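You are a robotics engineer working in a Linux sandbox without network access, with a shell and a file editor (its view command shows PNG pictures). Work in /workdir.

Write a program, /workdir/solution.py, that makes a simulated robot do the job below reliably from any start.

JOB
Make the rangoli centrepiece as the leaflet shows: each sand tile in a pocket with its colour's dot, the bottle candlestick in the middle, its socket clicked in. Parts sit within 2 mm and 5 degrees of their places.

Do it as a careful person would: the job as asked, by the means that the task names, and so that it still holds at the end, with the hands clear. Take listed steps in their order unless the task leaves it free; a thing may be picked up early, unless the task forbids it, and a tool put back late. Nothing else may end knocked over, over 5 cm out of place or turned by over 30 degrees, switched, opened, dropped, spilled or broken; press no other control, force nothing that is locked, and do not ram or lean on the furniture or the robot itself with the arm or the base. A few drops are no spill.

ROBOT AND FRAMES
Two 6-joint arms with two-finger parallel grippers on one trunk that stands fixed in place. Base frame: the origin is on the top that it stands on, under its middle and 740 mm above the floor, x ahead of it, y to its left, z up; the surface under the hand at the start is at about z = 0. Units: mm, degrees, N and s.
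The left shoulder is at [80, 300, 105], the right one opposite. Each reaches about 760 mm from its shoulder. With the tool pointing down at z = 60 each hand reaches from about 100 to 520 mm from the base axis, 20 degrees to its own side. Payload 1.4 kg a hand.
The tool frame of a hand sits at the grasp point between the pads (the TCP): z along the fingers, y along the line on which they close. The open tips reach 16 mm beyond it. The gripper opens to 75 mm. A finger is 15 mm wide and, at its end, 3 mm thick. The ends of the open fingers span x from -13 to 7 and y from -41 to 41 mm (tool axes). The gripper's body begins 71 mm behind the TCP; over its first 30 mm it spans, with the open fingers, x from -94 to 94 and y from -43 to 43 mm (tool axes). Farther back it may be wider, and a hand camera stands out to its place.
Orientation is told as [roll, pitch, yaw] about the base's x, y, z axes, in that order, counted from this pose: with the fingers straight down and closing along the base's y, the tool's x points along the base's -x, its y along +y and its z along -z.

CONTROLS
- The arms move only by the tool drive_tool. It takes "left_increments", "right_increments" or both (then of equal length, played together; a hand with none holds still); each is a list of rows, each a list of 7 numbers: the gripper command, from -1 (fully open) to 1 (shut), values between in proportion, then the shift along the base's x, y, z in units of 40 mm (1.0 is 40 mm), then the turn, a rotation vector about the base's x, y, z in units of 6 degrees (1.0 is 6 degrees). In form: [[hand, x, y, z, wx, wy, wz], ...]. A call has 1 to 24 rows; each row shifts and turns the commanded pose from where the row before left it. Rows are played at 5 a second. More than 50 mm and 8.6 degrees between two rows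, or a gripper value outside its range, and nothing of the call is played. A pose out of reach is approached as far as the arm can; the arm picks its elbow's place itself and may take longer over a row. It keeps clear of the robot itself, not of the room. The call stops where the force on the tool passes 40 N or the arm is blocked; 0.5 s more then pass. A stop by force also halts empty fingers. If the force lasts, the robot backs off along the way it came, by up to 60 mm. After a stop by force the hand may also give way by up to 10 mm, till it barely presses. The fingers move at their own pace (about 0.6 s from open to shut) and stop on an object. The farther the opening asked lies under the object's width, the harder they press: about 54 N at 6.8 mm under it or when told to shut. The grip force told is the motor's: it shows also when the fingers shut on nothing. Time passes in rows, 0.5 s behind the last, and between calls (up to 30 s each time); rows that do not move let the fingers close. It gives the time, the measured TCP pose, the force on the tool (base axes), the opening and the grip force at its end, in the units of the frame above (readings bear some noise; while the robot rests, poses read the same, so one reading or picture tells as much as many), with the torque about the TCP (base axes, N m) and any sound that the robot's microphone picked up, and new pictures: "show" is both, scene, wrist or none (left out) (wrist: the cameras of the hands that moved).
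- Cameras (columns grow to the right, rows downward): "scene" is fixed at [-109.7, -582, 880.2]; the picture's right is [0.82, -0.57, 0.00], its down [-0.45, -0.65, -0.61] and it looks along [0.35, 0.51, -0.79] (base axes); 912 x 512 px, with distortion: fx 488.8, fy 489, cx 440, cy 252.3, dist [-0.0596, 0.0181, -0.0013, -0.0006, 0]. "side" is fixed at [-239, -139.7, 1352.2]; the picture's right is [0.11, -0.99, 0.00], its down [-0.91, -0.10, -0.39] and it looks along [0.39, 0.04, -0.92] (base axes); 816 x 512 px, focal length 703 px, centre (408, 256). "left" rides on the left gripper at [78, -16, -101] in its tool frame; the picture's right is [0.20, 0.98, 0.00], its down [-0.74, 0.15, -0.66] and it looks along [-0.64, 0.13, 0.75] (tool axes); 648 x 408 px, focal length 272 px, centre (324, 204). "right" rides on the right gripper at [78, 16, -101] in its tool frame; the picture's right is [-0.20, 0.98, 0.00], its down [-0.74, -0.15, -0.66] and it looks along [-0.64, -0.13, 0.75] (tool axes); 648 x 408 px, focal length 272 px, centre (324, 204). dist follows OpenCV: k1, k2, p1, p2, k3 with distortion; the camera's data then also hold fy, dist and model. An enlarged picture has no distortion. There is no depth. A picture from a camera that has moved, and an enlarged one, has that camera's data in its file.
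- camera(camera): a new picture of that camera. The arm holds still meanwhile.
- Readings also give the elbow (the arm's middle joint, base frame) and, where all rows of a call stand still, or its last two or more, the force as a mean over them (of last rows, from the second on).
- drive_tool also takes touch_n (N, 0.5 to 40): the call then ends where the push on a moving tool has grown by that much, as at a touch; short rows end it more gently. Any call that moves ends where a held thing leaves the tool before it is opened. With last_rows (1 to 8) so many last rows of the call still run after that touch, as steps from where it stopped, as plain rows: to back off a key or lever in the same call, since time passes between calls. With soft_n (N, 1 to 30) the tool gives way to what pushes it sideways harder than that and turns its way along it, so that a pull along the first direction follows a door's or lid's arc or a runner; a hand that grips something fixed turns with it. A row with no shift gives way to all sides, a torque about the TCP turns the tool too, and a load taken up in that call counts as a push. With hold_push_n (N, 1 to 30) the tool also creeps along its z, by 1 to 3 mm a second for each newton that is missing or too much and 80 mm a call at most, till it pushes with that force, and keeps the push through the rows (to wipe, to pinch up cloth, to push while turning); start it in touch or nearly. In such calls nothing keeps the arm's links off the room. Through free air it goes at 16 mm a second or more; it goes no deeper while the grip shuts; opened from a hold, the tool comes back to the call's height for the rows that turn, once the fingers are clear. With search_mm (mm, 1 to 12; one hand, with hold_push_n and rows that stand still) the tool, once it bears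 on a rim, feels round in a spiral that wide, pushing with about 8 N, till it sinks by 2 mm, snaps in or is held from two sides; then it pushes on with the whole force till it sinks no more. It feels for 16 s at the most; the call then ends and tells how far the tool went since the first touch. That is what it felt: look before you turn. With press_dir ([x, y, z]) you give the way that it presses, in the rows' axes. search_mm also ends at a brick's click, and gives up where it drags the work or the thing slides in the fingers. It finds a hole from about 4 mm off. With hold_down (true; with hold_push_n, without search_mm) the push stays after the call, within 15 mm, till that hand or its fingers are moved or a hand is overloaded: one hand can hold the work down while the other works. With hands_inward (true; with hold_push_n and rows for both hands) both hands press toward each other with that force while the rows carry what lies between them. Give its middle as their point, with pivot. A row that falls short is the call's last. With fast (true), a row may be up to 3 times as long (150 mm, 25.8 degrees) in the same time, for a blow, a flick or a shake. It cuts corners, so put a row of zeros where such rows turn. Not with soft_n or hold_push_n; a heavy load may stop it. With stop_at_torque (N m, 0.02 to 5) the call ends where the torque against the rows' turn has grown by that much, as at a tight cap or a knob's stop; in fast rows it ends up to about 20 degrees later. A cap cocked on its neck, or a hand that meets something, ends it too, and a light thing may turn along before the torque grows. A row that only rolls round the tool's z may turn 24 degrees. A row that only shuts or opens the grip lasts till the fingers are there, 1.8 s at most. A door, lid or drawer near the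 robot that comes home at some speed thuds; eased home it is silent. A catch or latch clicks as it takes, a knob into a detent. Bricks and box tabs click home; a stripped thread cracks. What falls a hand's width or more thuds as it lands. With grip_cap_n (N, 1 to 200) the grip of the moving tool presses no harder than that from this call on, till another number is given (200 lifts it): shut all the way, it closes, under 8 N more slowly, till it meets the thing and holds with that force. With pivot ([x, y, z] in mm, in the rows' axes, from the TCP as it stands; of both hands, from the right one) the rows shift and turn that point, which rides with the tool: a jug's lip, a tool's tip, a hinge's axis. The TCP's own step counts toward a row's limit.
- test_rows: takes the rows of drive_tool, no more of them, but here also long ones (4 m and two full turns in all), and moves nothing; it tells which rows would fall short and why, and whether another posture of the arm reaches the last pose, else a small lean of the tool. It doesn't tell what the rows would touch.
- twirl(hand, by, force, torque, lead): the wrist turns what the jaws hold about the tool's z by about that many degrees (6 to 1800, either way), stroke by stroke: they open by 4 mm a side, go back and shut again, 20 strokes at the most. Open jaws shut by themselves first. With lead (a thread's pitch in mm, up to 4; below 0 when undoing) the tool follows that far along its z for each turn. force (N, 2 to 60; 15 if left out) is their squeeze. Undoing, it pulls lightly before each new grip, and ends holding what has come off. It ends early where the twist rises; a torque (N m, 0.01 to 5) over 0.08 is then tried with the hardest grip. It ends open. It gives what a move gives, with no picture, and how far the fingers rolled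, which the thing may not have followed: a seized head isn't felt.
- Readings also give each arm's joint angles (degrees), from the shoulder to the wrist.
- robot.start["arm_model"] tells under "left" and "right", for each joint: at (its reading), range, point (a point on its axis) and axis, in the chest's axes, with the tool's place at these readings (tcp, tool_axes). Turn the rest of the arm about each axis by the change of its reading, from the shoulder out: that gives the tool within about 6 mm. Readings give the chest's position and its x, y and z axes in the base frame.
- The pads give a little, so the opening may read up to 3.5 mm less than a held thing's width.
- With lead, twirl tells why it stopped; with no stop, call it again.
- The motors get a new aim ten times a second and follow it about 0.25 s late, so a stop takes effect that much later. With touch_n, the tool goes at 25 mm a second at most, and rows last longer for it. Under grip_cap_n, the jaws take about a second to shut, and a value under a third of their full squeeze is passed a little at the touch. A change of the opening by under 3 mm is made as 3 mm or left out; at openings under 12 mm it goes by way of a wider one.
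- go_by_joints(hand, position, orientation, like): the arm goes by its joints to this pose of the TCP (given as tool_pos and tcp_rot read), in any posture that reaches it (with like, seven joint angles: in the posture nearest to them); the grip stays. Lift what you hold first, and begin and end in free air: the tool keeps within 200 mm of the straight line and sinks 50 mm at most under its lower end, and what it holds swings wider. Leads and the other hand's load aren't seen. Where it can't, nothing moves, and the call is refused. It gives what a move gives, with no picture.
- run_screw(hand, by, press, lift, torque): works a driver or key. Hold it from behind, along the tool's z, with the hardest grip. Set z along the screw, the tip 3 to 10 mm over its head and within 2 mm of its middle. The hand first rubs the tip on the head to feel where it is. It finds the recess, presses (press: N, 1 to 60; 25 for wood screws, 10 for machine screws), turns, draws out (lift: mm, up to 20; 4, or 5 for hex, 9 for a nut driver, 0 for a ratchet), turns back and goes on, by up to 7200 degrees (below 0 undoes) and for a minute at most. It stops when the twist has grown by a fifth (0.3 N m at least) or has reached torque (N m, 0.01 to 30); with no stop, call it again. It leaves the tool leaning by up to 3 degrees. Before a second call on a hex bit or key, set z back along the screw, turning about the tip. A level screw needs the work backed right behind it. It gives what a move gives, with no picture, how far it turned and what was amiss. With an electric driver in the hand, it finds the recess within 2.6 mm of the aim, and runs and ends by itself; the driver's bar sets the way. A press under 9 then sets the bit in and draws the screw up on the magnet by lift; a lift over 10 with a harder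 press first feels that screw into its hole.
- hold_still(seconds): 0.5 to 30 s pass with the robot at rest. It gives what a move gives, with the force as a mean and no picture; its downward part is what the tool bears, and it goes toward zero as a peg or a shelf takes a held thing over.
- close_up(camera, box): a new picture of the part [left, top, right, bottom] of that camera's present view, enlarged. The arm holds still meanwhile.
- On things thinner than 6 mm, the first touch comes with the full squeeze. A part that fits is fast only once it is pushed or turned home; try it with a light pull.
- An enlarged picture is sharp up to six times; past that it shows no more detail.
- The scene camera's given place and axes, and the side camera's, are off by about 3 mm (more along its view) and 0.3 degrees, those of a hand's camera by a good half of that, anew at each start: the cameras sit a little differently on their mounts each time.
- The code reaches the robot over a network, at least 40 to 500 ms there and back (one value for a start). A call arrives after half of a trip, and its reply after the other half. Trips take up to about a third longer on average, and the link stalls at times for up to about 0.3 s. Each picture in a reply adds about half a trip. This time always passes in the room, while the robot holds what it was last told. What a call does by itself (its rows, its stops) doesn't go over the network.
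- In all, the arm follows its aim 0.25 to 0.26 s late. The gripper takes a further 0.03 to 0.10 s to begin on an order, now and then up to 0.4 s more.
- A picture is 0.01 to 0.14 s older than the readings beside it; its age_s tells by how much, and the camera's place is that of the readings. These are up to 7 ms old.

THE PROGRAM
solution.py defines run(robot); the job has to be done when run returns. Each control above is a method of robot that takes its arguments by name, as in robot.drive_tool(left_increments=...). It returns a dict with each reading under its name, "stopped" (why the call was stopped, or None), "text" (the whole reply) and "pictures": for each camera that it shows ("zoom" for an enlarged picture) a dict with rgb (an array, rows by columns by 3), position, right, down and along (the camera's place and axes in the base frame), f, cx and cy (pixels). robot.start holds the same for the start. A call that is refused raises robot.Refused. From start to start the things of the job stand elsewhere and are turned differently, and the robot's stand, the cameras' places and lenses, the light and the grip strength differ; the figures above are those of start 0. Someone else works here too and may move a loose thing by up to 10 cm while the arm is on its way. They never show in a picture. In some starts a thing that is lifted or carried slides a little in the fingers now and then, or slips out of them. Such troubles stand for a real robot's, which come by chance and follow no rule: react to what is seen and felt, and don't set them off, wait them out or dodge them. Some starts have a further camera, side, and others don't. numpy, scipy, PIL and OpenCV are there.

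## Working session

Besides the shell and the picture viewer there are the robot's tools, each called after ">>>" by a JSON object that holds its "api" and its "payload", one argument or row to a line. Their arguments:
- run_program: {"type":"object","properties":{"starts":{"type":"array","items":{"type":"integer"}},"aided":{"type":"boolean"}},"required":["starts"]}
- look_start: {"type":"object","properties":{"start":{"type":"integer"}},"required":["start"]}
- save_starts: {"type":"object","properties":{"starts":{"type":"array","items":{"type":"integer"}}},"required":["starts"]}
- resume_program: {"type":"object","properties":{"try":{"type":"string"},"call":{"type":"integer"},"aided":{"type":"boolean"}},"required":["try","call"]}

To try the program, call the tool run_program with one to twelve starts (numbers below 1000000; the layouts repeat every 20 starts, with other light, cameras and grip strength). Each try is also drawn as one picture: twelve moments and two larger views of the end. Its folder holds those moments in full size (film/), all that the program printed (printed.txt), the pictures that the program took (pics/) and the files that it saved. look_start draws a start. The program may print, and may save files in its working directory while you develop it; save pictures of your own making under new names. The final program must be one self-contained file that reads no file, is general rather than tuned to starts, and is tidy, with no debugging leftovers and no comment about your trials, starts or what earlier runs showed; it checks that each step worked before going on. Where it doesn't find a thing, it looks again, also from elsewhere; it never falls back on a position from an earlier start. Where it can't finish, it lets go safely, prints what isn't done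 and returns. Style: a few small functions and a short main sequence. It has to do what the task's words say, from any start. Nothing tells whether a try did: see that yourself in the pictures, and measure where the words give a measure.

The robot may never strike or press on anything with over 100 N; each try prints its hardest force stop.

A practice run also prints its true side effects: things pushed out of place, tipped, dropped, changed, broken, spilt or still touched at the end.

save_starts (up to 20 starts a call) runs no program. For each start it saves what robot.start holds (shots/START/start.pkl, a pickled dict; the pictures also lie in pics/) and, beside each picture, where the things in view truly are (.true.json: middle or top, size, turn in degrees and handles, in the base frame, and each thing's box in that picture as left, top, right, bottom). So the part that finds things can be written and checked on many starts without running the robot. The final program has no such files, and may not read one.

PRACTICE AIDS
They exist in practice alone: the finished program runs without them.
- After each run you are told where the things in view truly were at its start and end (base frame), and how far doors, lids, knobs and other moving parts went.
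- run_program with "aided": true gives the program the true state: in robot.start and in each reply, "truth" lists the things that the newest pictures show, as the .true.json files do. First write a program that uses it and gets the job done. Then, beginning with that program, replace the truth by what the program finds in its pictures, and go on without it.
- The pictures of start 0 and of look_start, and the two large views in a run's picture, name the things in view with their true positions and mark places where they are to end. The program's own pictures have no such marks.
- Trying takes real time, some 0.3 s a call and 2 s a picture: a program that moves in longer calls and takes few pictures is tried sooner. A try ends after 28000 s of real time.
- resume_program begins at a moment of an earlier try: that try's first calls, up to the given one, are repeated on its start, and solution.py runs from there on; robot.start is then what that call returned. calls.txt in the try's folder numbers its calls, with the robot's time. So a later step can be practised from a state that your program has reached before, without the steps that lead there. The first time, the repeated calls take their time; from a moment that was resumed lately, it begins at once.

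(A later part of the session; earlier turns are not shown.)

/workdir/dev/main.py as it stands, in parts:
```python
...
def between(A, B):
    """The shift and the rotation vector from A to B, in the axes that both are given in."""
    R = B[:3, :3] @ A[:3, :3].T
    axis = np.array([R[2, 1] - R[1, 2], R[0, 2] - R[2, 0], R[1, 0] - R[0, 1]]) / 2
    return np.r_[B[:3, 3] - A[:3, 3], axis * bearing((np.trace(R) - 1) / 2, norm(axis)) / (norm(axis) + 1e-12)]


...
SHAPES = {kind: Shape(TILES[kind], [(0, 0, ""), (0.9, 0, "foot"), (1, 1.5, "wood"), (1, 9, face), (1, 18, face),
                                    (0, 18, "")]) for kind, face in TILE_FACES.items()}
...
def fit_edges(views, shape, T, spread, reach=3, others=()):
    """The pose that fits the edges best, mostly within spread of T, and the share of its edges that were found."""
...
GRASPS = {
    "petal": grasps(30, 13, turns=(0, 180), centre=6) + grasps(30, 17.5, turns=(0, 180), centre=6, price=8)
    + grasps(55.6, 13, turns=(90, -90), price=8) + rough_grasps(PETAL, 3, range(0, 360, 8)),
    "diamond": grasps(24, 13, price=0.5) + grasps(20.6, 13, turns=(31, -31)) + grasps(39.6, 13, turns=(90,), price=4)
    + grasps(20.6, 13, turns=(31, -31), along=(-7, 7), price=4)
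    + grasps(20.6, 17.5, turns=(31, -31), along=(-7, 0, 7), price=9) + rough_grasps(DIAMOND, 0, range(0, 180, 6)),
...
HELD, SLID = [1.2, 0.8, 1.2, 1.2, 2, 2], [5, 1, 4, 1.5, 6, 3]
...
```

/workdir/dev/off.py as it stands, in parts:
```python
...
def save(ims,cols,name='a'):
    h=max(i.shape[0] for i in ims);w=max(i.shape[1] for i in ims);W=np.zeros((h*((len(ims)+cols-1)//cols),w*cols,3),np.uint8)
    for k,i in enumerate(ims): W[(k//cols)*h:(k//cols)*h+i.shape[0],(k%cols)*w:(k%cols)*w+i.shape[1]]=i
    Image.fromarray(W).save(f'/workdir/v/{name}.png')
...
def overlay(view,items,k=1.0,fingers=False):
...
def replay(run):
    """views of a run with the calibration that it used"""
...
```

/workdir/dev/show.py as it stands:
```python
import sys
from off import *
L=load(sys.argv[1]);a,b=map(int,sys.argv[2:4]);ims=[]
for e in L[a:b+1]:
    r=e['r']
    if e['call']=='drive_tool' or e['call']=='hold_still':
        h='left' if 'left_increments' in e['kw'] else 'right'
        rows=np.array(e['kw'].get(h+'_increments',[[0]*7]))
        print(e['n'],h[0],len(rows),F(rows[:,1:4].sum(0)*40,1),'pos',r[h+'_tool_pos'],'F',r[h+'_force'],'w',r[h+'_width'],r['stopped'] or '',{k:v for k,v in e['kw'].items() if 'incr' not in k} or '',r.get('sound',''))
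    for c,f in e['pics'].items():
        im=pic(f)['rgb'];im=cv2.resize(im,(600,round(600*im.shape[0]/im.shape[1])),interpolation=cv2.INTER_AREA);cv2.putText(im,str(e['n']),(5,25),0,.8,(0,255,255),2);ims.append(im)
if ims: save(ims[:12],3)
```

```bash
cd /workdir/dev; python show.py 030_start2010 425 484 | cut -c1-150; echo;  python show.py 030_start30 339 403 | cut -c1-150; echo; python show.py 030_start2050 356 415 | cut -c1-150
```

```text
426 l 23 [-126.8, 18.7, -69.0] pos [455.7, 217.8, 66.9] F [-2.3, 0.6, 0.1] w 34.4   
429 l 4 [7.8, -4.4, -16.0] pos [463.1, 214.2, 50.9] F [-0.1, 0.3, 0.9] w 34.4   
430 l 4 [8.0, -3.2, -11.4] pos [470.2, 210.2, 38.7] F [-3.0, -0.4, 0.9] w 34.4   
431 l 3 [0.7, 0.6, 0.6] pos [471.1, 209.8, 38.6] F [1.9, -0.8, 1.0] w 34.4   
432 l 3 [0.0, 0.9, 0.6] pos [471.8, 210.3, 39.4] F [-1.3, 1.0, -1.6] w 34.4   
433 l 3 [-0.4, 0.7, 0.1] pos [471.8, 211.1, 40.7] F [-1.5, 0.0, 0.1] w 34.4   
434 l 3 [-0.4, 0.2, -0.8] pos [470.8, 211.3, 40.1] F [0.1, 0.2, 0.5] w 34.4   
435 l 2 [0.0, 0.0, 0.0] pos [470.5, 211.7, 39.1] F [0.4, -0.5, -0.5] w 19.3   
436 l 6 [0.0, 0.0, 18.0] pos [471.2, 211.3, 56.7] F [1.0, -0.3, -1.1] w 19.3   
437 l 24 [-162.3, -419.8, 19.0] pos [307.7, -208.3, 78.2] F [0.7, -5.3, 1.1] w 19.3   
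438 l 4 [0.0, 0.0, 0.0] pos [307.9, -207.9, 77.1] F [-0.1, -1.5, 1.3] w 19.3   
441 l 3 [3.0, 0.6, -10.8] pos [310.9, -206.3, 65.2] F [2.5, -6.1, 0.6] w 19.3   
442 l 3 [0.2, -0.9, -3.9] pos [310.8, -207.6, 62.8] F [-1.4, 3.9, -0.3] w 19.3   
443 l 3 [-0.1, 0.1, -1.1] pos [311.0, -207.3, 60.1] F [-2.6, 4.8, -2.1] w 19.3   
444 l 3 [-0.0, 0.0, 0.8] pos [311.3, -207.6, 59.7] F [1.0, -5.3, 0.2] w 19.3   
445 l 3 [-0.2, 0.2, 1.1] pos [311.7, -208.9, 62.9] F [-2.7, 6.7, -0.2] w 19.3   
446 l 3 [-0.6, 1.1, -1.1] pos [310.4, -206.5, 59.2] F [1.5, -6.3, 0.2] w 19.3   
447 l 3 [0.2, -0.6, 1.5] pos [310.4, -207.0, 60.8] F [1.5, -2.9, -0.3] w 19.3   
448 l 7 [0.0, 0.0, -12.5] pos [311.1, -207.5, 56.8] F [-2.6, 6.0, 4.3] w 19.3   
449 l 3 [-0.6, 0.1, -2.5] pos [311.5, -207.4, 56.2] F [-1.2, -1.0, 9.1] w 19.3   
450 l 4 [0.0, 0.0, 14.0] pos [311.1, -207.0, 62.2] F [-2.3, 4.8, -1.5] w 19.3   
451 l 4 [-1.5, -1.4, 14.3] pos [309.0, -208.7, 76.8] F [-2.2, 3.7, -0.7] w 19.3   
454 l 3 [1.8, 1.0, -10.3] pos [310.0, -207.2, 64.5] F [2.2, -5.4, 0.9] w 19.3   
455 l 3 [0.5, -0.3, 1.4] pos [310.9, -207.9, 65.9] F [0.3, -2.7, -0.5] w 19.3   
456 l 3 [-0.2, 0.1, -4.4] pos [311.0, -207.3, 61.0] F [2.1, -5.1, 1.1] w 19.3   
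457 l 3 [-0.2, -0.3, 0.4] pos [311.0, -207.6, 61.4] F [1.4, -5.7, 1.9] w 19.3   
458 l 7 [0.0, 0.0, -12.9] pos [311.6, -207.6, 56.2] F [-4.0, 6.4, 5.8] w 19.3   
459 l 3 [-1.3, -0.1, -2.5] pos [311.5, -208.1, 56.0] F [-0.7, -0.3, 9.4] w 19.3   
460 l 4 [0.0, 0.0, 14.0] pos [309.9, -207.2, 61.3] F [-0.1, -0.3, 0.2] w 19.3   
461 l 4 [-0.2, -1.3, 15.1] pos [309.0, -209.3, 75.0] F [0.0, -5.7, 0.9] w 19.3   
464 l 3 [0.9, 2.3, -8.4] pos [309.7, -207.6, 67.1] F [2.0, -5.2, -0.2] w 19.3   
465 l 3 [0.1, 0.5, -5.5] pos [309.4, -206.6, 62.1] F [1.8, -5.2, 0.0] w 19.3   
466 l 3 [0.3, -0.4, -0.4] pos [309.8, -206.9, 61.9] F [-1.0, -0.9, -0.1] w 19.3   
467 l 3 [-0.3, -0.3, -0.2] pos [309.7, -206.7, 61.8] F [1.0, -4.7, 0.0] w 19.3   
468 l 7 [0.0, 0.0, -13.3] pos [311.1, -207.8, 56.2] F [0.2, -2.9, 9.0] w 19.3   
469 l 3 [-0.5, 0.0, -2.5] pos [311.0, -208.2, 55.8] F [-0.5, -1.6, 9.5] w 19.3   
470 l 4 [0.0, 0.0, 14.0] pos [310.0, -207.5, 61.2] F [-3.7, 7.5, -2.1] w 19.3   
471 l 4 [0.1, -0.9, 15.1] pos [309.9, -207.8, 76.3] F [-1.9, 4.0, -0.8] w 19.3   
474 l 3 [2.9, -0.3, -10.5] pos [313.2, -207.1, 67.2] F [0.4, 0.6, 1.1] w 19.3   
475 l 3 [-0.3, -0.7, -1.0] pos [312.8, -208.2, 64.7] F [-1.4, 4.8, -0.9] w 19.3   
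476 l 3 [-0.5, -0.1, -3.9] pos [312.3, -208.7, 59.7] F [-0.2, -1.1, -0.5] w 19.3   
477 l 3 [-0.0, 0.3, 0.8] pos [311.9, -209.0, 60.4] F [0.2, -0.3, -0.4] w 19.3   
478 l 3 [0.3, 0.5, 0.3] pos [312.0, -209.1, 61.6] F [0.0, 2.8, -1.2] w 19.3   
479 l 3 [0.2, 0.5, -0.6] pos [312.5, -208.4, 61.3] F [-0.5, -0.1, 0.4] w 19.3   
480 l 3 [0.1, 0.2, -0.4] pos [312.5, -208.3, 61.2] F [-0.7, 0.6, 0.8] w 19.3   
481 l 7 [0.0, 0.0, -13.4] pos [313.6, -207.7, 55.7] F [-2.9, 1.6, 10.1] w 19.3   
482 l 3 [-2.2, -0.1, -2.5] pos [313.4, -208.3, 55.1] F [-2.8, 0.0, 13.3] w 19.3   
483 l 4 [0.0, 0.0, 14.0] pos [311.7, -206.7, 59.3] F [-1.5, 4.6, -1.5] w 19.3   
484 l 4 [-1.4, -1.7, 17.0] pos [310.4, -209.3, 76.4] F [0.1, -0.3, -0.6] w 19.3   

340 l 21 [106.6, 335.4, -8.1] pos [455.8, 218.5, 69.5] F [-1.4, -0.6, 1.1] w 34.6   
343 l 4 [8.4, -4.7, -18.8] pos [463.0, 212.6, 50.2] F [0.1, 0.7, 1.9] w 34.6   
344 l 3 [0.8, 0.7, 0.4] pos [464.0, 213.1, 49.3] F [-1.6, 1.0, -0.8] w 34.6   
345 l 3 [0.1, 0.5, 1.0] pos [464.2, 214.0, 49.5] F [1.7, 0.7, -1.0] w 34.6   
346 l 4 [7.6, -2.6, -10.2] pos [471.0, 211.6, 40.4] F [-2.5, 1.2, -0.6] w 34.6   
347 l 3 [0.6, -0.2, -0.8] pos [472.8, 212.4, 39.8] F [-1.9, -0.5, 1.7] w 34.6   
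348 l 3 [-0.7, -0.7, -0.3] pos [472.8, 210.9, 40.3] F [-2.9, 1.8, -0.8] w 34.6   
349 l 3 [-0.7, 0.3, -0.7] pos [471.6, 210.7, 39.2] F [2.6, 0.4, 0.2] w 34.6   
350 l 2 [0.0, 0.0, 0.0] pos [471.6, 210.7, 39.1] F [1.1, -0.2, 0.6] w 19.4   
351 l 6 [0.0, 0.0, 18.0] pos [471.3, 210.6, 55.3] F [0.3, 0.2, -2.0] w 19.4   
352 l 24 [-161.4, -419.6, 20.5] pos [309.4, -208.4, 77.7] F [-2.0, 5.0, -1.2] w 19.4   
353 l 4 [0.0, 0.0, 0.0] pos [309.4, -208.4, 77.8] F [-1.8, 4.1, -0.3] w 19.4   
356 l 4 [2.5, 0.3, -12.2] pos [312.4, -208.2, 64.1] F [-3.6, 5.9, -1.4] w 19.4   
357 l 3 [-0.3, 0.1, 1.1] pos [312.7, -207.7, 64.3] F [2.0, -5.2, 0.1] w 19.4   
358 l 3 [-0.5, -0.2, 0.9] pos [312.0, -208.0, 64.8] F [2.0, -5.1, -0.1] w 19.4   
359 l 3 [-0.2, -0.2, -4.2] pos [311.4, -207.9, 61.7] F [1.8, -6.0, 0.7] w 19.4   
360 l 3 [0.3, -0.2, -0.7] pos [311.3, -208.0, 60.6] F [0.4, -5.0, 1.0] w 19.4   
361 l 7 [0.0, 0.0, -13.0] pos [313.0, -208.6, 56.0] F [-0.3, -2.3, 8.5] w 19.4   
362 l 3 [-1.1, 0.3, -2.5] pos [312.9, -208.8, 55.5] F [-1.1, -2.3, 10.7] w 19.4   
363 l 4 [0.0, 0.0, 14.0] pos [311.1, -209.0, 62.8] F [-2.5, 5.3, -0.2] w 19.4   
364 l 4 [-0.8, 0.1, 13.0] pos [309.7, -209.4, 74.7] F [-2.1, 4.1, -0.5] w 19.4   
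367 l 3 [2.0, 1.2, -9.1] pos [312.5, -206.7, 63.3] F [0.0, -1.5, -1.0] w 19.4   
368 l 3 [-0.5, -1.0, 1.6] pos [311.5, -208.1, 64.7] F [0.4, 0.1, -2.1] w 19.4   
369 l 3 [0.1, -0.2, -4.1] pos [311.5, -207.6, 60.6] F [2.4, -6.0, 0.7] w 19.4   
370 l 3 [0.1, -0.5, 0.0] pos [311.2, -209.0, 62.4] F [-0.8, 1.3, -1.8] w 19.4   
371 l 3 [0.3, 0.5, -1.2] pos [311.0, -208.4, 60.8] F [1.4, -2.4, 0.6] w 19.4   
372 l 3 [0.5, 0.1, -0.1] pos [311.8, -208.5, 61.7] F [-0.1, -1.1, 1.0] w 19.4   
373 l 3 [-0.0, 0.2, -0.8] pos [311.8, -208.1, 60.6] F [0.1, -0.1, 1.2] w 19.4   
374 l 7 [0.0, 0.0, -13.0] pos [312.9, -207.4, 55.8] F [-1.2, -1.8, 11.6] w 19.4   
375 l 3 [-1.2, -0.6, -2.5] pos [312.9, -207.8, 54.7] F [-5.2, 9.2, 9.5] w 19.4   
376 l 4 [0.0, 0.0, 14.0] pos [311.5, -208.0, 58.1] F [-1.3, 4.3, -1.4] w 19.4   
377 l 4 [-0.9, -0.9, 17.7] pos [310.2, -209.3, 73.6] F [-0.2, 1.1, -1.6] w 19.4   
378 l 3 [0.3, 0.3, 1.5] pos [310.6, -209.9, 78.8] F [-2.2, 5.1, -1.6] w 19.4   
379 l 3 [-0.0, 1.0, -3.0] pos [310.4, -207.9, 73.3] F [1.2, -5.1, 0.5] w 19.4   
380 l 3 [0.1, -0.7, 1.7] pos [310.0, -209.6, 75.9] F [-1.2, 3.1, -1.2] w 19.4   
383 l 3 [-0.6, 1.3, -10.1] pos [309.5, -207.7, 64.0] F [2.5, -6.6, 0.5] w 19.4   
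384 l 3 [-0.1, -0.4, 1.3] pos [309.1, -208.9, 66.2] F [1.0, -3.9, 0.5] w 19.4   
385 l 3 [0.2, 0.6, -5.4] pos [310.1, -207.7, 61.1] F [-1.8, 4.5, -2.1] w 19.4   
386 l 3 [-0.5, -0.4, -0.2] pos [309.5, -208.0, 61.1] F [-1.6, 1.1, -1.4] w 19.4   
387 l 7 [0.0, 0.0, -13.3] pos [309.4, -206.8, 55.0] F [0.0, -2.8, 8.3] w 19.4   
388 l 3 [0.6, -1.3, -2.5] pos [309.6, -206.8, 54.0] F [-2.8, 2.6, 9.6] w 19.4   
389 l 4 [0.0, 0.0, 14.0] pos [309.6, -209.0, 61.0] F [-2.2, 5.4, -1.3] w 19.4   
390 l 4 [1.2, 0.1, 14.7] pos [310.5, -209.7, 75.3] F [-2.5, 4.9, -0.2] w 19.4   
393 l 3 [3.6, 1.5, -10.0] pos [314.5, -207.2, 65.5] F [-0.3, 0.0, 1.0] w 19.4   
394 l 3 [-0.4, -1.1, -5.2] pos [313.6, -208.5, 58.2] F [2.8, -6.0, 2.8] w 19.4   
395 l 3 [0.2, 0.1, 1.5] pos [314.3, -208.8, 59.3] F [-1.0, 1.8, -1.2] w 19.4   
396 l 3 [-0.2, 0.3, 0.7] pos [314.4, -208.3, 59.0] F [1.3, -4.4, -0.1] w 19.4   
397 l 3 [-0.2, -0.0, 0.9] pos [314.4, -208.5, 62.2] F [-1.6, 3.2, -0.8] w 19.4   
398 l 3 [-0.3, 0.1, -1.3] pos [314.1, -208.5, 61.6] F [0.5, -0.1, 0.9] w 19.4   
399 l 3 [-0.1, 0.1, -0.9] pos [313.7, -208.1, 58.8] F [-0.9, 1.3, -0.7] w 19.4   
400 l 6 [0.0, 0.0, -11.5] pos [315.1, -207.2, 55.9] F [-0.5, -2.8, 10.5] w 19.4   
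401 l 3 [-2.2, -0.6, -2.5] pos [314.6, -207.8, 55.7] F [-0.7, -0.8, 10.8] w 19.4   
402 l 4 [0.0, 0.0, 14.0] pos [312.9, -209.1, 60.0] F [-1.9, 4.8, -1.7] w 19.4   
403 l 4 [-1.9, 0.1, 15.6] pos [309.5, -208.6, 74.9] F [-2.6, 7.5, -3.0] w 19.4   

357 l 21 [112.4, 333.4, -7.9] pos [457.4, 218.2, 70.6] F [0.3, 0.0, 1.3] w 34.5   
360 l 4 [9.3, -5.8, -20.0] pos [467.4, 210.8, 48.8] F [-3.5, 0.6, -0.4] w 34.5   
361 l 3 [-0.5, 1.1, 1.2] pos [467.2, 211.3, 49.4] F [2.5, 0.4, -0.6] w 34.5   
362 l 3 [-0.3, 0.8, 0.8] pos [467.4, 211.9, 51.9] F [0.9, 0.3, -0.5] w 34.5   
363 l 3 [-0.5, 0.4, -0.9] pos [467.4, 211.9, 51.9] F [-0.6, 0.2, -0.1] w 34.5   
364 l 3 [-0.5, 0.4, -0.9] pos [466.1, 212.3, 50.2] F [2.9, 0.0, -0.1] w 34.5   
365 l 4 [6.9, -1.8, -11.9] pos [472.1, 210.4, 40.1] F [-1.9, 0.3, 0.2] w 34.5   
366 l 3 [0.6, 0.1, -1.3] pos [473.2, 210.5, 38.2] F [-2.6, 0.5, 0.7] w 34.5   
367 l 2 [0.0, 0.0, 0.0] pos [473.2, 210.8, 37.4] F [-2.9, 1.2, -0.6] w 19.3   
368 l 6 [0.0, 0.0, 18.0] pos [473.0, 210.6, 54.3] F [0.9, 0.1, -2.4] w 19.3   
369 l 24 [-304.1, -349.8, 17.2] pos [168.8, -136.9, 73.1] F [-0.7, 2.7, -0.8] w 19.3   
370 l 4 [0.0, 0.0, 0.0] pos [168.8, -136.9, 73.1] F [-0.3, 1.5, -0.8] w 19.3   
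373 l 3 [0.2, -2.2, -11.6] pos [170.6, -139.1, 61.1] F [-0.4, 0.0, 0.9] w 19.3   
374 l 3 [-1.1, 0.0, 0.3] pos [169.5, -140.0, 60.5] F [-1.7, 3.2, -0.9] w 19.3   
375 l 3 [-0.6, 0.9, -4.0] pos [168.9, -138.3, 56.2] F [1.7, -3.4, 0.2] w 19.3   
376 l 3 [0.0, -0.6, 0.2] pos [168.3, -138.9, 56.5] F [2.3, -4.0, -0.5] w 19.3   
377 l 3 [0.4, -0.2, -0.0] pos [168.9, -139.7, 57.7] F [-1.3, 4.4, -0.4] w 19.3   
378 l 3 [0.0, 0.4, -0.9] pos [168.9, -139.8, 57.7] F [-1.0, 2.6, 0.8] w 19.3   
379 l 3 [0.0, 0.5, -0.9] pos [167.9, -138.8, 56.0] F [0.1, -1.7, 0.2] w 19.3   
380 l 3 [0.7, -0.2, 0.3] pos [169.6, -140.4, 57.1] F [-2.0, 3.8, -0.5] w 19.3   
381 l 7 [0.0, 0.0, -13.6] pos [166.9, -139.2, 51.9] F [-0.4, 4.7, 12.4] w 19.3   
382 l 3 [1.6, 0.3, -2.5] pos [167.0, -139.4, 51.2] F [1.2, 4.9, 15.4] w 19.3   
383 l 4 [0.0, 0.0, 14.0] pos [169.8, -139.1, 55.5] F [-1.7, 5.7, -0.2] w 19.3   
384 l 4 [-1.3, 0.3, 16.6] pos [168.7, -138.6, 70.5] F [0.0, -1.0, -1.0] w 19.3   
387 l 3 [-1.1, -0.9, -8.5] pos [168.4, -139.6, 63.9] F [1.6, -2.7, 0.3] w 19.3   
388 l 3 [-0.6, 0.1, -1.3] pos [167.2, -140.4, 62.5] F [-0.3, 2.5, -0.8] w 19.3   
389 l 3 [0.3, 0.9, -5.5] pos [168.3, -139.4, 56.4] F [-0.7, 0.0, 1.6] w 19.3   
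390 l 3 [-0.5, -0.1, 0.4] pos [168.3, -139.4, 56.3] F [-0.5, 0.0, 0.9] w 19.3   
391 l 3 [-0.5, -0.1, 0.5] pos [167.1, -139.3, 55.4] F [1.1, -2.8, 0.8] w 19.3   
392 l 3 [0.3, -0.1, 1.1] pos [167.2, -140.5, 56.9] F [0.3, 1.5, -1.5] w 19.3   
393 l 3 [0.2, 0.7, 0.1] pos [167.7, -139.2, 56.7] F [1.5, -2.8, 0.3] w 19.3   
394 l 7 [0.0, 0.0, -12.7] pos [165.9, -138.7, 52.2] F [2.1, -0.1, 11.6] w 19.3   
395 l 3 [1.4, -0.3, -2.5] pos [166.0, -138.8, 51.7] F [2.3, -0.4, 14.1] w 19.3   
396 l 4 [0.0, 0.0, 14.0] pos [168.2, -138.7, 57.7] F [-2.0, 3.9, -0.7] w 19.3   
397 l 4 [0.1, -0.3, 14.3] pos [168.2, -139.3, 70.8] F [1.2, -2.4, 0.9] w 19.3   
400 l 3 [0.4, 1.1, -9.1] pos [168.4, -137.6, 62.1] F [-0.2, 0.1, -0.8] w 19.3   
401 l 3 [0.2, -0.6, -5.4] pos [169.1, -138.5, 57.9] F [-1.2, 0.8, -0.3] w 19.3   
402 l 3 [-0.4, 0.2, -0.9] pos [168.5, -138.7, 56.7] F [-0.6, 0.8, 0.6] w 19.3   
403 l 7 [0.0, 0.0, -13.0] pos [167.6, -138.5, 50.8] F [0.6, 4.8, 12.3] w 19.3   
404 l 3 [0.1, -0.3, -2.5] pos [167.7, -138.4, 50.1] F [1.7, 5.8, 15.5] w 19.3   
405 l 4 [0.0, 0.0, 14.0] pos [167.4, -138.9, 55.2] F [-0.9, 4.7, 0.2] w 19.3   
406 l 4 [0.9, -0.0, 16.8] pos [169.9, -139.3, 71.1] F [-0.3, 1.7, -0.7] w 19.3   
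409 l 3 [-2.7, -0.6, -9.2] pos [167.1, -139.4, 62.0] F [3.8, -6.8, 0.7] w 19.3   
410 l 3 [0.1, -0.6, -5.1] pos [167.8, -139.3, 58.3] F [0.2, -1.9, 0.6] w 19.3   
411 l 3 [-0.4, -0.5, -1.0] pos [167.4, -140.3, 56.9] F [-0.3, -0.2, 1.6] w 19.3   
412 l 7 [0.0, 0.0, -13.0] pos [166.1, -139.5, 51.8] F [2.8, 1.4, 14.2] w 19.3   
413 l 3 [1.6, 0.6, -2.5] pos [166.4, -139.2, 51.3] F [3.0, 1.3, 17.4] w 19.3   
414 l 4 [0.0, 0.0, 14.0] pos [167.3, -140.3, 54.1] F [-1.0, 2.8, -0.9] w 19.3   
415 l 4 [0.9, 1.3, 17.9] pos [168.9, -138.0, 71.4] F [-0.4, 0.1, -1.3] w 19.3   
```

```bash
cd /workdir/dev; cat > resume.py <<'E'
from main import *
import main,pickle
def go(robot):
    def show(r):
        for t in r.get('truth',[]):
            if 'white' in t.get('name','') or 'slate' in t.get('name',''): print({k:v for k,v in t.items() if k!='box'})
    show(robot.camera(camera='left'))
    robot.close_up(camera='left',box=[230,60,450,198])
    robot.close_up(camera='scene',box=[380,200,560,300])
    for k in range(3):
        r=robot.drive_tool(left_increments=[[1,0,0,-2/40,0,0,0],[1,0,0,0,0,0,0],[1,0,0,0,0,0,0]]);print(r['left_tool_pos'],r['left_tcp_rot'],r['left_force']);show(robot.camera(camera='left'))
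        robot.close_up(camera='left',box=[230,60,450,198])
E
grep -n "^\[4[34]" ../runs/030_start2010/notes.txt | cut -c1-170
```

```text
135:[434]  grasp [-0.36, 0.27, 0.63, 0.18, 0.07, 0.1]
136:[435]  width 19.3
137:[439]  held [0.62, 0.29, 0.4, -1.3, -0.13, -1.14] 0.64
138:[440]  slate [1.31, 1.28, -0.14, 0.01, -0.03, 0.21]
139:[447]  over [-0.28, 0.36, 8.53, -0.06, -0.07, 0.12]
140:[448]  down [0.81, -0.11, 4.52, -0.14, -0.7, 0.3] [-2.6, 6.0, 4.3]
141:[449]  down [1.34, 0.03, 3.93, -0.08, -0.95, 0.3] [-1.2, -1.0, 9.1]
```

>>> {"api": "resume_program", "payload": {
  "try": "030_start2010",
  "call": 447,
  "aided": true
}}

```text
start 2010: the program ran to its end; ended at 847 s after 12 calls; force stops 0; side effects: rangoli diamond1 is still touched; picture: runs/031_start2010/film.png
truly, at the start (base frame, mm): rangoli slate middle [266.0, -120.0, 10.0], turned 4.0 degrees; red petal tile middle [263.0, 264.0, 15.0], turned -45.0 degrees; yellow petal tile middle [321.0, 169.0, 15.0], turned 19.0 degrees; red petal tile middle [454.0, -6.0, 9.0], turned 34.0 degrees; yellow petal tile middle [257.0, 103.0, 15.0], turned 176.0 degrees; red petal tile middle [349.0, 277.0, 15.0], turned 9.0 degrees; yellow petal tile middle [418.0, 97.0, 15.0], turned 135.0 degrees; blue diamond tile middle [317.0, 93.0, 15.0], turned 102.0 degrees; white diamond tile middle [478.0, 212.0, 15.0], turned 132.0 degrees; blue diamond tile middle [441.0, 161.0, 15.0], turned 6.0 degrees; white diamond tile middle [190.0, 248.0, 9.0], turned 93.0 degrees; blue diamond tile middle [349.0, 219.0, 15.0], turned 6.0 degrees; white diamond tile middle [441.0, 277.0, 15.0], turned -4.0 degrees; striped stubby bottle middle [369.0, -364.0, 81.0], turned -99.0 degrees;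 orange neck ring middle [222.0, -322.0, 12.0], turned -93.0 degrees; drip dish middle [306.0, -472.0, 12.0], turned 90.0 degrees
truly, at the end (base frame, mm): rangoli slate middle [266.0, -120.0, 10.0], turned 4.0 degrees; red petal tile middle [329.0, -150.0, 23.0], turned -26.0 degrees; yellow petal tile middle [271.0, -190.0, 23.0], turned -86.0 degrees; red petal tile middle [262.0, -49.0, 23.0], turned 94.0 degrees; yellow petal tile middle [204.0, -89.0, 23.0], turned 154.0 degrees; red petal tile middle [209.0, -158.0, 23.0], turned -146.0 degrees; yellow petal tile middle [325.0, -81.0, 23.0], turned 34.0 degrees; blue diamond tile middle [225.0, -205.0, 23.0], turned 64.0 degrees; white diamond tile middle [322.0, -199.0, 29.0], turned 122.0 degrees; blue diamond tile middle [362.0, -113.0, 23.0], turned 4.0 degrees; white diamond tile middle [190.0, 248.0, 9.0], turned 93.0 degrees; blue diamond tile middle [214.0, -41.0, 23.0], turned -56.0 degrees; white diamond tile middle [308.0, -34.0, 23.0], turned -116.0 degrees; striped stubby bottle middle [369.0, -364.0, 81.0], turned -99.0 degrees; orange neck ring middle [222.0, -322.0, 12.0], turned -93.0 degrees; drip dish middle [306.0, -472.0, 12.0], turned 90.0 degrees
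{'name': 'rangoli slate', 'centre': [266.0, -120.0, 10.0], 'size': [248.0, 248.0, 20.0], 'yaw': 4.0, 'tilt': 0, 'foot_top_z': [0.0, 20.0]}
{'name': 'white diamond tile', 'centre': [322.0, -199.0, 31.0], 'size': [40.0, 24.0, 18.0], 'yaw': 122.0, 'tilt': 0, 'foot_top_z': [22.0, 40.0]}
{'name': 'white diamond tile', 'centre': [190.0, 248.0, 9.0], 'size': [40.0, 24.0, 18.0], 'yaw': 93.0, 'tilt': 0, 'foot_top_z': [0.0, 18.0]}
{'name': 'white diamond tile', 'centre': [308.0, -34.0, 23.0], 'size': [40.0, 24.0, 18.0], 'yaw': -116.0, 'tilt': 0, 'foot_top_z': [14.0, 32.0]}
[310.3, -207.5, 60.6] [-2.8, -37.2, -25.7] [-0.7, 1.1, -0.6]
{'name': 'rangoli slate', 'centre': [266.0, -120.0, 10.0], 'size': [248.0, 248.0, 20.0], 'yaw': 4.0, 'tilt': 0, 'foot_top_z': [0.0, 20.0]}
{'name': 'white diamond tile', 'centre': [322.0, -199.0, 31.0], 'size': [40.0, 24.0, 18.0], 'yaw': 122.0, 'tilt': 0, 'foot_top_z': [22.0, 41.0]}
{'name': 'white diamond tile', 'centre': [190.0, 248.0, 9.0], 'size': [40.0, 24.0, 18.0], 'yaw': 93.0, 'tilt': 0, 'foot_top_z': [0.0, 18.0]}
{'name': 'white diamond tile', 'centre': [308.0, -34.0, 23.0], 'size': [40.0, 24.0, 18.0], 'yaw': -116.0, 'tilt': 0, 'foot_top_z': [14.0, 32.0]}
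[310.8, -207.4, 58.9] [-2.9, -37.3, -25.6] [-0.1, -0.8, 1.0]
{'name': 'rangoli slate', 'centre': [266.0, -120.0, 10.0], 'size': [248.0, 248.0, 20.0], 'yaw': 4.0, 'tilt': 0, 'foot_top_z': [0.0, 20.0]}
{'name': 'white diamond tile', 'centre': [322.0, -199.0, 30.0], 'size': [40.0, 24.0, 18.0], 'yaw': 122.0, 'tilt': 0, 'foot_top_z': [21.0, 39.0]}
{'name': 'white diamond tile', 'centre': [190.0, 248.0, 9.0], 'size': [40.0, 24.0, 18.0], 'yaw': 93.0, 'tilt': 0, 'foot_top_z': [0.0, 18.0]}
{'name': 'white diamond tile', 'centre': [308.0, -34.0, 23.0], 'size': [40.0, 24.0, 18.0], 'yaw': -116.0, 'tilt': 0, 'foot_top_z': [14.0, 32.0]}
[310.8, -207.4, 58.0] [-3.0, -37.4, -25.5] [0.9, -4.1, 3.3]
{'name': 'rangoli slate', 'centre': [266.0, -120.0, 10.0], 'size': [248.0, 248.0, 20.0], 'yaw': 4.0, 'tilt': 0, 'foot_top_z': [0.0, 20.0]}
{'name': 'white diamond tile', 'centre': [322.0, -199.0, 29.0], 'size': [40.0, 24.0, 18.0], 'yaw': 122.0, 'tilt': 0, 'foot_top_z': [20.0, 38.0]}
{'name': 'white diamond tile', 'centre': [190.0, 248.0, 9.0], 'size': [40.0, 24.0, 18.0], 'yaw': 93.0, 'tilt': 0, 'foot_top_z': [0.0, 18.0]}
{'name': 'white diamond tile', 'centre': [308.0, -34.0, 23.0], 'size': [40.0, 24.0, 18.0], 'yaw': -116.0, 'tilt': 0, 'foot_top_z': [14.0, 32.0]}
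```

```bash
cd /workdir/dev; cat p9_dev.py; cat off.py; cat t63.py | head -60; sed -n 1,200p p2_vis.py
```

```text
def F(a, n=2):
    return np.round(a, n).tolist() if n else np.round(a).astype(int).tolist()


REC = [None]


def log(*a):
    if REC[0]:
        with open('notes.txt', 'a') as f:
            print(f'[{REC[0].n}]', *a, file=f)
    else:
        print(*a)


def dump(bench):
    import copy, pickle
    if REC[0]:
        b = copy.copy(bench)
        b.arms = [copy.copy(a) for a in b.arms]
        for a in b.arms:
            a.robot = a.reply = None
            if a.load:
                a.load = SimpleNamespace(**{**vars(a.load), 'view': None})
        b.parts = [SimpleNamespace(**{**vars(p), 'view': None}) for p in b.parts]
        b.doubts, b.fixed = [], b.fixed.astype(np.float16)
        pickle.dump(b, open(f'bench{REC[0].n}.pkl', 'wb'))
"""offline helpers"""
import os,glob,json,numpy as np
os.environ['OMP_NUM_THREADS']='1'
from io_ import load,pic
from PIL import Image
np.set_printoptions(precision=2,suppress=True,linewidth=200)
_src=''.join(open(f).read() for f in sorted(glob.glob('/workdir/dev/p[0-9]_*.py')))
open('/workdir/dev/main.py','w').write(_src)
from main import *
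import main
def fake_arms(L):
    A={}
    for h in('left','right'):
        r=L[0]['r'];rx,ry,rz=r[h+'_tcp_rot']
        T=pose(*r[h+'_tool_pos'],rz=rz)@pose(ry=ry)@pose(rx=rx)@FINGERS_DOWN
        A[h]=SimpleNamespace(hand=h,width=75,play=0,errors=ERROR_MEAN.copy(),mount=inv(T)@camera_pose(pic(L[0]['pics'][h])),gain=np.ones(3),cast=np.ones(3))
    return A
def views_of(L,A):
    V={}
    for e in L[1:]:
        for h in A:
            if h+'_width' in e['r']: A[h].width=e['r'][h+'_width']
        for c,f in e['pics'].items():
            h=e['kw'].get('camera') if c=='zoom' else c
            if h in A: V[e['n']]=View(A[h],pic(f))
    return V
def truth(s):
    seen={}
    for f in glob.glob(f'/workdir/shots/{s%20}/pics/*.true.json'):
        for t in json.load(open(f))['things']: seen[(t['name'],tuple(t['centre']))]=t
    return list(seen.values())
def save(ims,cols,name='a'):
    h=max(i.shape[0] for i in ims);w=max(i.shape[1] for i in ims);W=np.zeros((h*((len(ims)+cols-1)//cols),w*cols,3),np.uint8)
    for k,i in enumerate(ims): W[(k//cols)*h:(k//cols)*h+i.shape[0],(k%cols)*w:(k%cols)*w+i.shape[1]]=i
    Image.fromarray(W).save(f'/workdir/v/{name}.png')
def cal_run(name,ns=None):
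    L=load(name);A=fake_arms(L);V=views_of(L,A);S=None;sg=[]
    for n,v in V.items():
        if v.f>300 or (ns and n not in ns): continue
        s=see_slate([v],S)
        if s is not None:
            S=s if S is None else S;sg.append((v,inv(v.T)@s))
    S=calibrate(list(A.values()),sg,S)
    for v in V.values(): v.update()
    return L,A,V,S,sg
def overlay(view,items,k=1.0,fingers=False):
    im=cv2.resize(view.rgb,None,fx=k,fy=k,interpolation=cv2.INTER_CUBIC)
    for shape,T in items:
        eye=view.T[:3,3];P=shape.edges(T,eye)[0]
        P=P[in_sight(view,P,items)]
        for p in (view.pixels(P)+.5)*k-.5:
            if abs(p).max()<5000: cv2.circle(im,tuple(np.round(p*16).astype(int)),20,(0,255,255),-1,cv2.LINE_AA,4)
    if fingers:
        for t in blockers(view,[]): cv2.polylines(im,[np.round((view.pixels(t)+.5)*k).astype(np.int32)],True,(255,0,255),1)
    return im
def bench_of(r,D=None):
    import pickle
    D=D or pickle.load(open('/workdir/dev/surv2.pkl','rb'));A,V,S=D[r]
    L=load(r);st=dict(L[0]['r']);st['pictures']={k:pic(v) for k,v in L[0]['pics'].items()}
    b=Bench([Arm(SimpleNamespace(start=st),h) for h in SIDE]);b.slate=S;V=list(V.values());[v.__dict__.pop('colours',0) for v in V];b.map_table(V)
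    for a in b.arms: a.errors=A[a.hand].errors
    b.places=b.read_places(V);b.take_stock(V);b.V=V
    return b
def map_pic(b,box,k=6):
    H=b.heights();im=np.dstack([np.clip(H*8,0,255),b.green*70,np.clip(H*2,0,255)]).astype(np.uint8)
    (i0,i1),(j0,j1)=cells(np.array([[box[0],box[2]],[box[1],box[3]]]))
    return cv2.resize(im[i0:i1,j0:j1][::-1,::-1].copy(),None,fx=k,fy=k,interpolation=0)
def replay(run):
    """views of a run with the calibration that it used"""
    import pickle
    L=load(run);A=fake_arms(L);fs=sorted(glob.glob(f'/workdir/runs/{run}/bench*.pkl'),key=lambda f:int(f.split('bench')[-1][:-4]))
    b=pickle.load(open(fs[0],'rb'))
    for a in b.arms: A[a.hand].errors=a.errors
    b.fixed=b.fixed.astype(np.float32)
    return L,views_of(L,A),b
from off import *
import pickle,collections,main
H=pickle.load(open('heldviews.pkl','rb'))
class NoFoot(Shape):
    def edges(s,T,eye):
        P,a,sd=Shape.edges(s,T,eye);k=apply(inv(T),P)[:,2]>3;return P[k],a[k],sd[k]
R=collections.defaultdict(list)
for h in H:
    kind=h['kind'];v=h['view'];way=GRASPS[form_of(kind)][h['i']];face=TILE_FACES[kind]
    sh=NoFoot(TILES[kind],[(0,0,''),(1,0,'wood'),(1,9,face),(1,18,face),(0,18,'')])
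    T0=inv(way.T);T,s=fit_edges([v],sh,T0,HELD,6);T2,s2=fit_edges([v],SHAPES[kind],T0,HELD,6)
    eye=apply(inv(T),v.T[:3,3]);u=eye-[0,0,9];u/=norm(u)
    pitch=(-28,-20,-10,0,10,20,28,35,45)[h['i']%9]
    near=(apply(inv(T),T2[:3,3]))@u
    R[form_of(kind),pitch].append([s,s2,near,apply(inv(T0),T[:3,3])@u,h['tries']])
    # bottom silhouette along each facing side: which z on the wall does it correspond to
    O=np.array(TILES[kind])
    for a,b in zip(O,np.roll(O,-1,0)):
        n=np.array([(b-a)[1],-(b-a)[0]]);n/=norm(n);m=(a+b)/2;d=eye[:2]-m
        if d@n<0.5*norm(d) or norm(b-a)<12: continue
        zs=np.arange(-2,4,.05);P=np.array([[[*(a+(b-a)*t),z] for z in zs] for t in np.linspace(.3,.7,15)])
        if not in_sight(v,apply(T,P[:,-1]+[*n*.2,0]),[]).all(): continue
        pr=sample(v.rgb.astype(np.float32),v.pixels(apply(T,P))).mean(0);g=norm(np.diff(cv2.GaussianBlur(pr[None],(0,0),2)[0],axis=0),axis=1)
        R['foot',form_of(kind),int(bearing(d@n,eye[2])//5*5)].append([zs[g.argmax()]])
for k in sorted(R,key=str):
    if k[0]=='foot': print(k,len(R[k]),np.percentile(R[k],[20,50,80]))
    else: print(k,len(R[k]),np.mean(R[k],0),np.std(R[k],0))

# ---------------------------------------------------------------- pictures

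# Greenness, warmth and brightness, each from and to, with the table's green as the standard.
COLOURS = {"green": (0.14, 0.5, -0.2, 0.25, 60, 999), "white": (-0.13, 0.12, -0.12, 0.2, 165, 999),
           "cream": (-0.1, 0.24, 0.13, 0.52, 110, 999), "red": (-1.1, -0.42, 0.45, 1, 55, 999),
           "blue": (-1, -0.1, -1, -0.4, 25, 999), "yellow": (0.25, 1, 0.45, 1, 115, 999),
           "orange": (-0.42, 0.15, 0.35, 1, 70, 999), "brass": (-0.3, 0.55, 0.45, 1, 30, 225),
           "wood": (-0.05, 0.1, 0.42, 0.72, 80, 999), "shade": (-0.05, 0.05, 0, 0.35, 90, 999)}


def bits_of(names):
    return sum(1 << k for k, colour in enumerate(COLOURS) if colour in names.split())


class View:
    """A hand camera's picture; its pose follows the arm's calibration."""

    def __init__(self, arm, picture):
        self.arm, self.rgb, self.width, self.play = arm, picture["rgb"], arm.width, arm.play
        self.f, self.centre = picture["f"], np.array([picture["cx"], picture["cy"]]) - 0.5
        self.q = joints(arm.hand, camera_pose(picture) @ inv(arm.mount))
        self.update()

    def update(self):
        self.tool = true_tool(self.arm.hand, self.arm.errors, self.q, self.play)
        self.T = self.tool @ self.arm.mount @ pose(*self.arm.errors[15:21])

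    @cached_property
    def colours(self):
        return colour_bits(balanced(self))

    def mask(self, colours):
        return (self.colours & bits_of(colours) > 0).astype(np.uint8)

    def pixels(self, points):
        P = apply(inv(self.T), points)
        return P[..., :2] / np.maximum(P[..., 2:], 1) * self.f + self.centre

    def scale(self, points):
        """Pixels per mm at these points."""
        return self.f / np.maximum(apply(inv(self.T), points)[..., 2], 1)

    def ground(self, pixels, z):
        ray = np.insert((pixels - self.centre) / self.f, 2, 1, axis=-1) @ self.T[:3, :3].T
        return self.T[:3, 3] + ray * (z - self.T[2, 3]) / np.minimum(ray[..., 2:], -0.05)

    def contains(self, pixels, border=0):
        return ((pixels >= border) & (pixels <= np.array(self.rgb.shape[1::-1]) - 1 - border)).all(-1)


def camera_pose(picture):
    T = np.eye(4)
    T[:3] = np.transpose([picture[key] for key in ("right", "down", "along", "position")])
    return T


def sample(image, pixels):
    flat = np.clip(pixels, -9, 9999).reshape(len(pixels), -1, 2).astype(np.float32)
    return cv2.remap(image, flat, None, cv2.INTER_LINEAR).reshape(pixels.shape[:-1] + image.shape[2:])


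# ---------------------------------------------------------------- the slate (its frame is on its top face)

SLATE_TOP, SLATE_RADIUS, POCKET_DEPTH = 20, 124, 6
DOTS = np.array([(r * cos(a + turn), r * sin(a + turn), z, size) for turn in range(0, 360, 60) for r, a, z, size in [
    (74, 0, -6.1, 6.5), (95, 30, -6.1, 6.5), (40, 30, 0, 1.5), (48, 30, 0, 2.1), (58, 30, 0, 2.9), (113, 0, 0, 3.4),
    (115, 8, 0, 2.5), (115, -8, 0, 2.5), (117, 15, 0, 1.7), (117, -15, 0, 1.7)]])


def bright_dots(view):
    """Middle and radius, in pixels, of each small bright ellipse."""
    grey = cv2.GaussianBlur(view.rgb.max(2).astype(np.float32), (0, 0), 0.6)
    grey -= cv2.morphologyEx(grey, cv2.MORPH_OPEN, np.ones((int(view.f / 7),) * 2, np.uint8))
    found = []
    for level in (45, 85):
        _, labels, boxes, _ = cv2.connectedComponentsWithStats((grey > level).astype(np.uint8), connectivity=4)
        for label, (x, y, w, h, area) in enumerate(boxes):
            if 3 < area and w * h < 2.5 * area and max(w, h) < view.f / 6 and view.contains(
                    np.array([[x, y], [x + w, y + h]]), 2).all():
                crop = np.s_[y - 1:y + h + 1, x - 1:x + w + 1]
                own = (labels[crop] == label).astype(np.uint8)
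                weight = np.clip((grey[crop] / np.percentile(grey[crop][own > 0], 80) - 0.25) / 0.55, 0, 1)
                m = cv2.moments((weight * cv2.dilate(own, None)).astype(np.float32))
                dot = x - 1 + m["m10"] / m["m00"], y - 1 + m["m01"] / m["m00"], np.sqrt(m["m00"] / np.pi)
                is_ellipse = m["m00"] ** 2 > 10.5 * np.sqrt(max(m["mu20"] * m["mu02"] - m["mu11"] ** 2, 0))
                if is_ellipse and all(np.hypot(dot[0] - u, dot[1] - v) > 2 for u, v, _ in found):
                    found.append(dot)
    return np.reshape(found, (-1, 3))


def dot_radius(view, points, size):
    """Pixels that a level dot's radius comes to."""
    ray = view.T[:3, 3] - points
    return size * view.scale(points) ** 1.5 * np.sqrt(np.abs(ray[:, 2]) / view.f)


def slate_guesses(view, dots):
    """Likely slate poses, by a vote of the dots."""
    points = view.ground(dots[:, :2], SLATE_TOP)
    size = dots[:, 2] / dot_radius(view, points, 1)
    i, j = np.nonzero((np.abs(np.log(size[:, None] / DOTS[:, 3])) < 0.4) & (norm(points, axis=1) < 800)[:, None])
    votes = []
    for turn, scale in product(range(0, 60, 2) if len(i) else (), (0.9, 1, 1.1)):
        middles = points[i, :2] - scale * apply(pose(rz=turn), DOTS[j, :3])[:, :2]
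        count = cKDTree(middles).query_ball_point(middles, 4, return_length=True)
        votes.append((count.max(), *middles[count.argmax()], turn, scale))
    eye = view.T[:3, 3]
    return [pose(*eye + ([x, y, SLATE_TOP] - eye) / scale, rz=turn) for _, x, y, turn, scale in sorted(votes)[:-5:-1]]


def match_slate(views, dots, S, reaches):
    """Refine the slate's pose on ever nearer dots; gives the number of dots matched and the pose."""
    start = S
    for reach in reaches:
        pairs = []
        for view, seen in zip(views, dots):
            points = apply(S, DOTS[:, :3])
            miss, k = cKDTree(seen[:, :2]).query(view.pixels(points))
            ratio = seen[k, 2] / (dot_radius(view, points, DOTS[:, 3]) + 0.3)
            good = (miss < reach * view.scale(points) + 0.4) & (ratio > 0.6) & (ratio < 1.5)
            pairs.append((view, DOTS[good, :3], seen[k[good], :2]))
        count = sum(len(model) for _, model, _ in pairs)
        if count < 6:
            return 0, start
        S = moved(start, least_squares(lambda x: np.concatenate(
            [(view.pixels(apply(moved(start, x), model)) - seen).ravel() for view, model, seen in pairs]
            + [x * 0.03]), between(start, S), loss="cauchy", f_scale=0.3 * max(1, reach), xtol=1e-3).x)
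    return count, S


def see_slate(views, expected=None):
    """The slate's pose as these pictures (all from one place) show it, or None."""
    dots = [np.vstack([bright_dots(view), [-99, -99, 1]]) for view in views]
    count, S = (0, None) if expected is None else match_slate(views, dots, expected, (3, 2, 1, 0.5, 0.4))
    if count < 12:
        fits = [match_slate(views, dots, guess, (5, 4, 3, 2, 1, 0.5)) for guess in slate_guesses(views[0], dots[0])]
        count, S = max([(count + 2, S)] * (count > 0) + [fit for fit in fits if fit[0] > 13] + [(0, None)],
                       key=lambda fit: fit[0])
    if count < 10 or tilt(S) > 12:
        return None
    return S if expected is None else S @ pose(rz=60 * round((heading(expected) - heading(S)) / 60))


def calibrate(arms, sightings, S):
    """Fit the arms' errors and the slate's place to the sightings (view, slate in camera); gives the slate's pose."""
    def misfit(x):
        for arm, errors in zip(arms, x[3:].reshape(len(arms), -1)):
            arm.errors = ERROR_MEAN + ERROR_SPREAD * errors
        slate, out = pose(x[0], x[1], SLATE_TOP, rz=x[2]), [x[3:]]
        for view, seen in sightings:
            view.update()
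            out.append(between(slate, view.T @ seen) / [0.5, 0.5, 0.5, 0.12, 0.12, 0.12] * 200 / max(200, seen[2, 3]))
        return np.concatenate(out)

    x = np.r_[S[:2, 3], heading(S), np.ravel([(arm.errors - ERROR_MEAN) / ERROR_SPREAD for arm in arms])]
    x = least_squares(misfit, x, max_nfev=8, ftol=1e-2, method="trf", x_scale="jac").x
    x = least_squares(misfit, x, loss="soft_l1", f_scale=2, max_nfev=8, ftol=1e-2, x_scale="jac").x
    residues = np.abs(misfit(x))
    log('cal', len(sightings), F(residues[:len(x) - 3].max(), 1), F(np.sort(residues[len(x) - 3:].reshape(-1, 6).max(1))[-4:], 1))
    if residues[:len(x) - 3].max() > 4.5 or (residues[len(x) - 3:].reshape(-1, 6).max(1) > 8).sum() > 2:
        raise Trouble("the slate has not stood still")
    return pose(x[0], x[1], SLATE_TOP, rz=x[2])
```

```bash
cd /workdir/dev; cat > t64.py <<'E'
from off import *
L,V,b=replay('030_start2010')
v=V[439];kind='white diamond';way=GRASPS['diamond'][16]
v.T, v.tool = inv(v.tool) @ v.T, np.eye(4)
T0=inv(way.T);T,s=fit_edges([v],SHAPES[kind],T0,HELD,6)
print(between(T0,T),s)
save([overlay(v,[(SHAPES[kind],T0)],1.4),overlay(v,[(SHAPES[kind],T)],1.4),cv2.resize(v.rgb,None,fx=1.4,fy=1.4),cv2.resize(V[440].rgb,None,fx=1.4,fy=1.4)],2)
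E
python t64.py
```

```text
[-0.08 -0.21  0.2  -0.63 -0.22 -0.44] 0.6504854368932039
```

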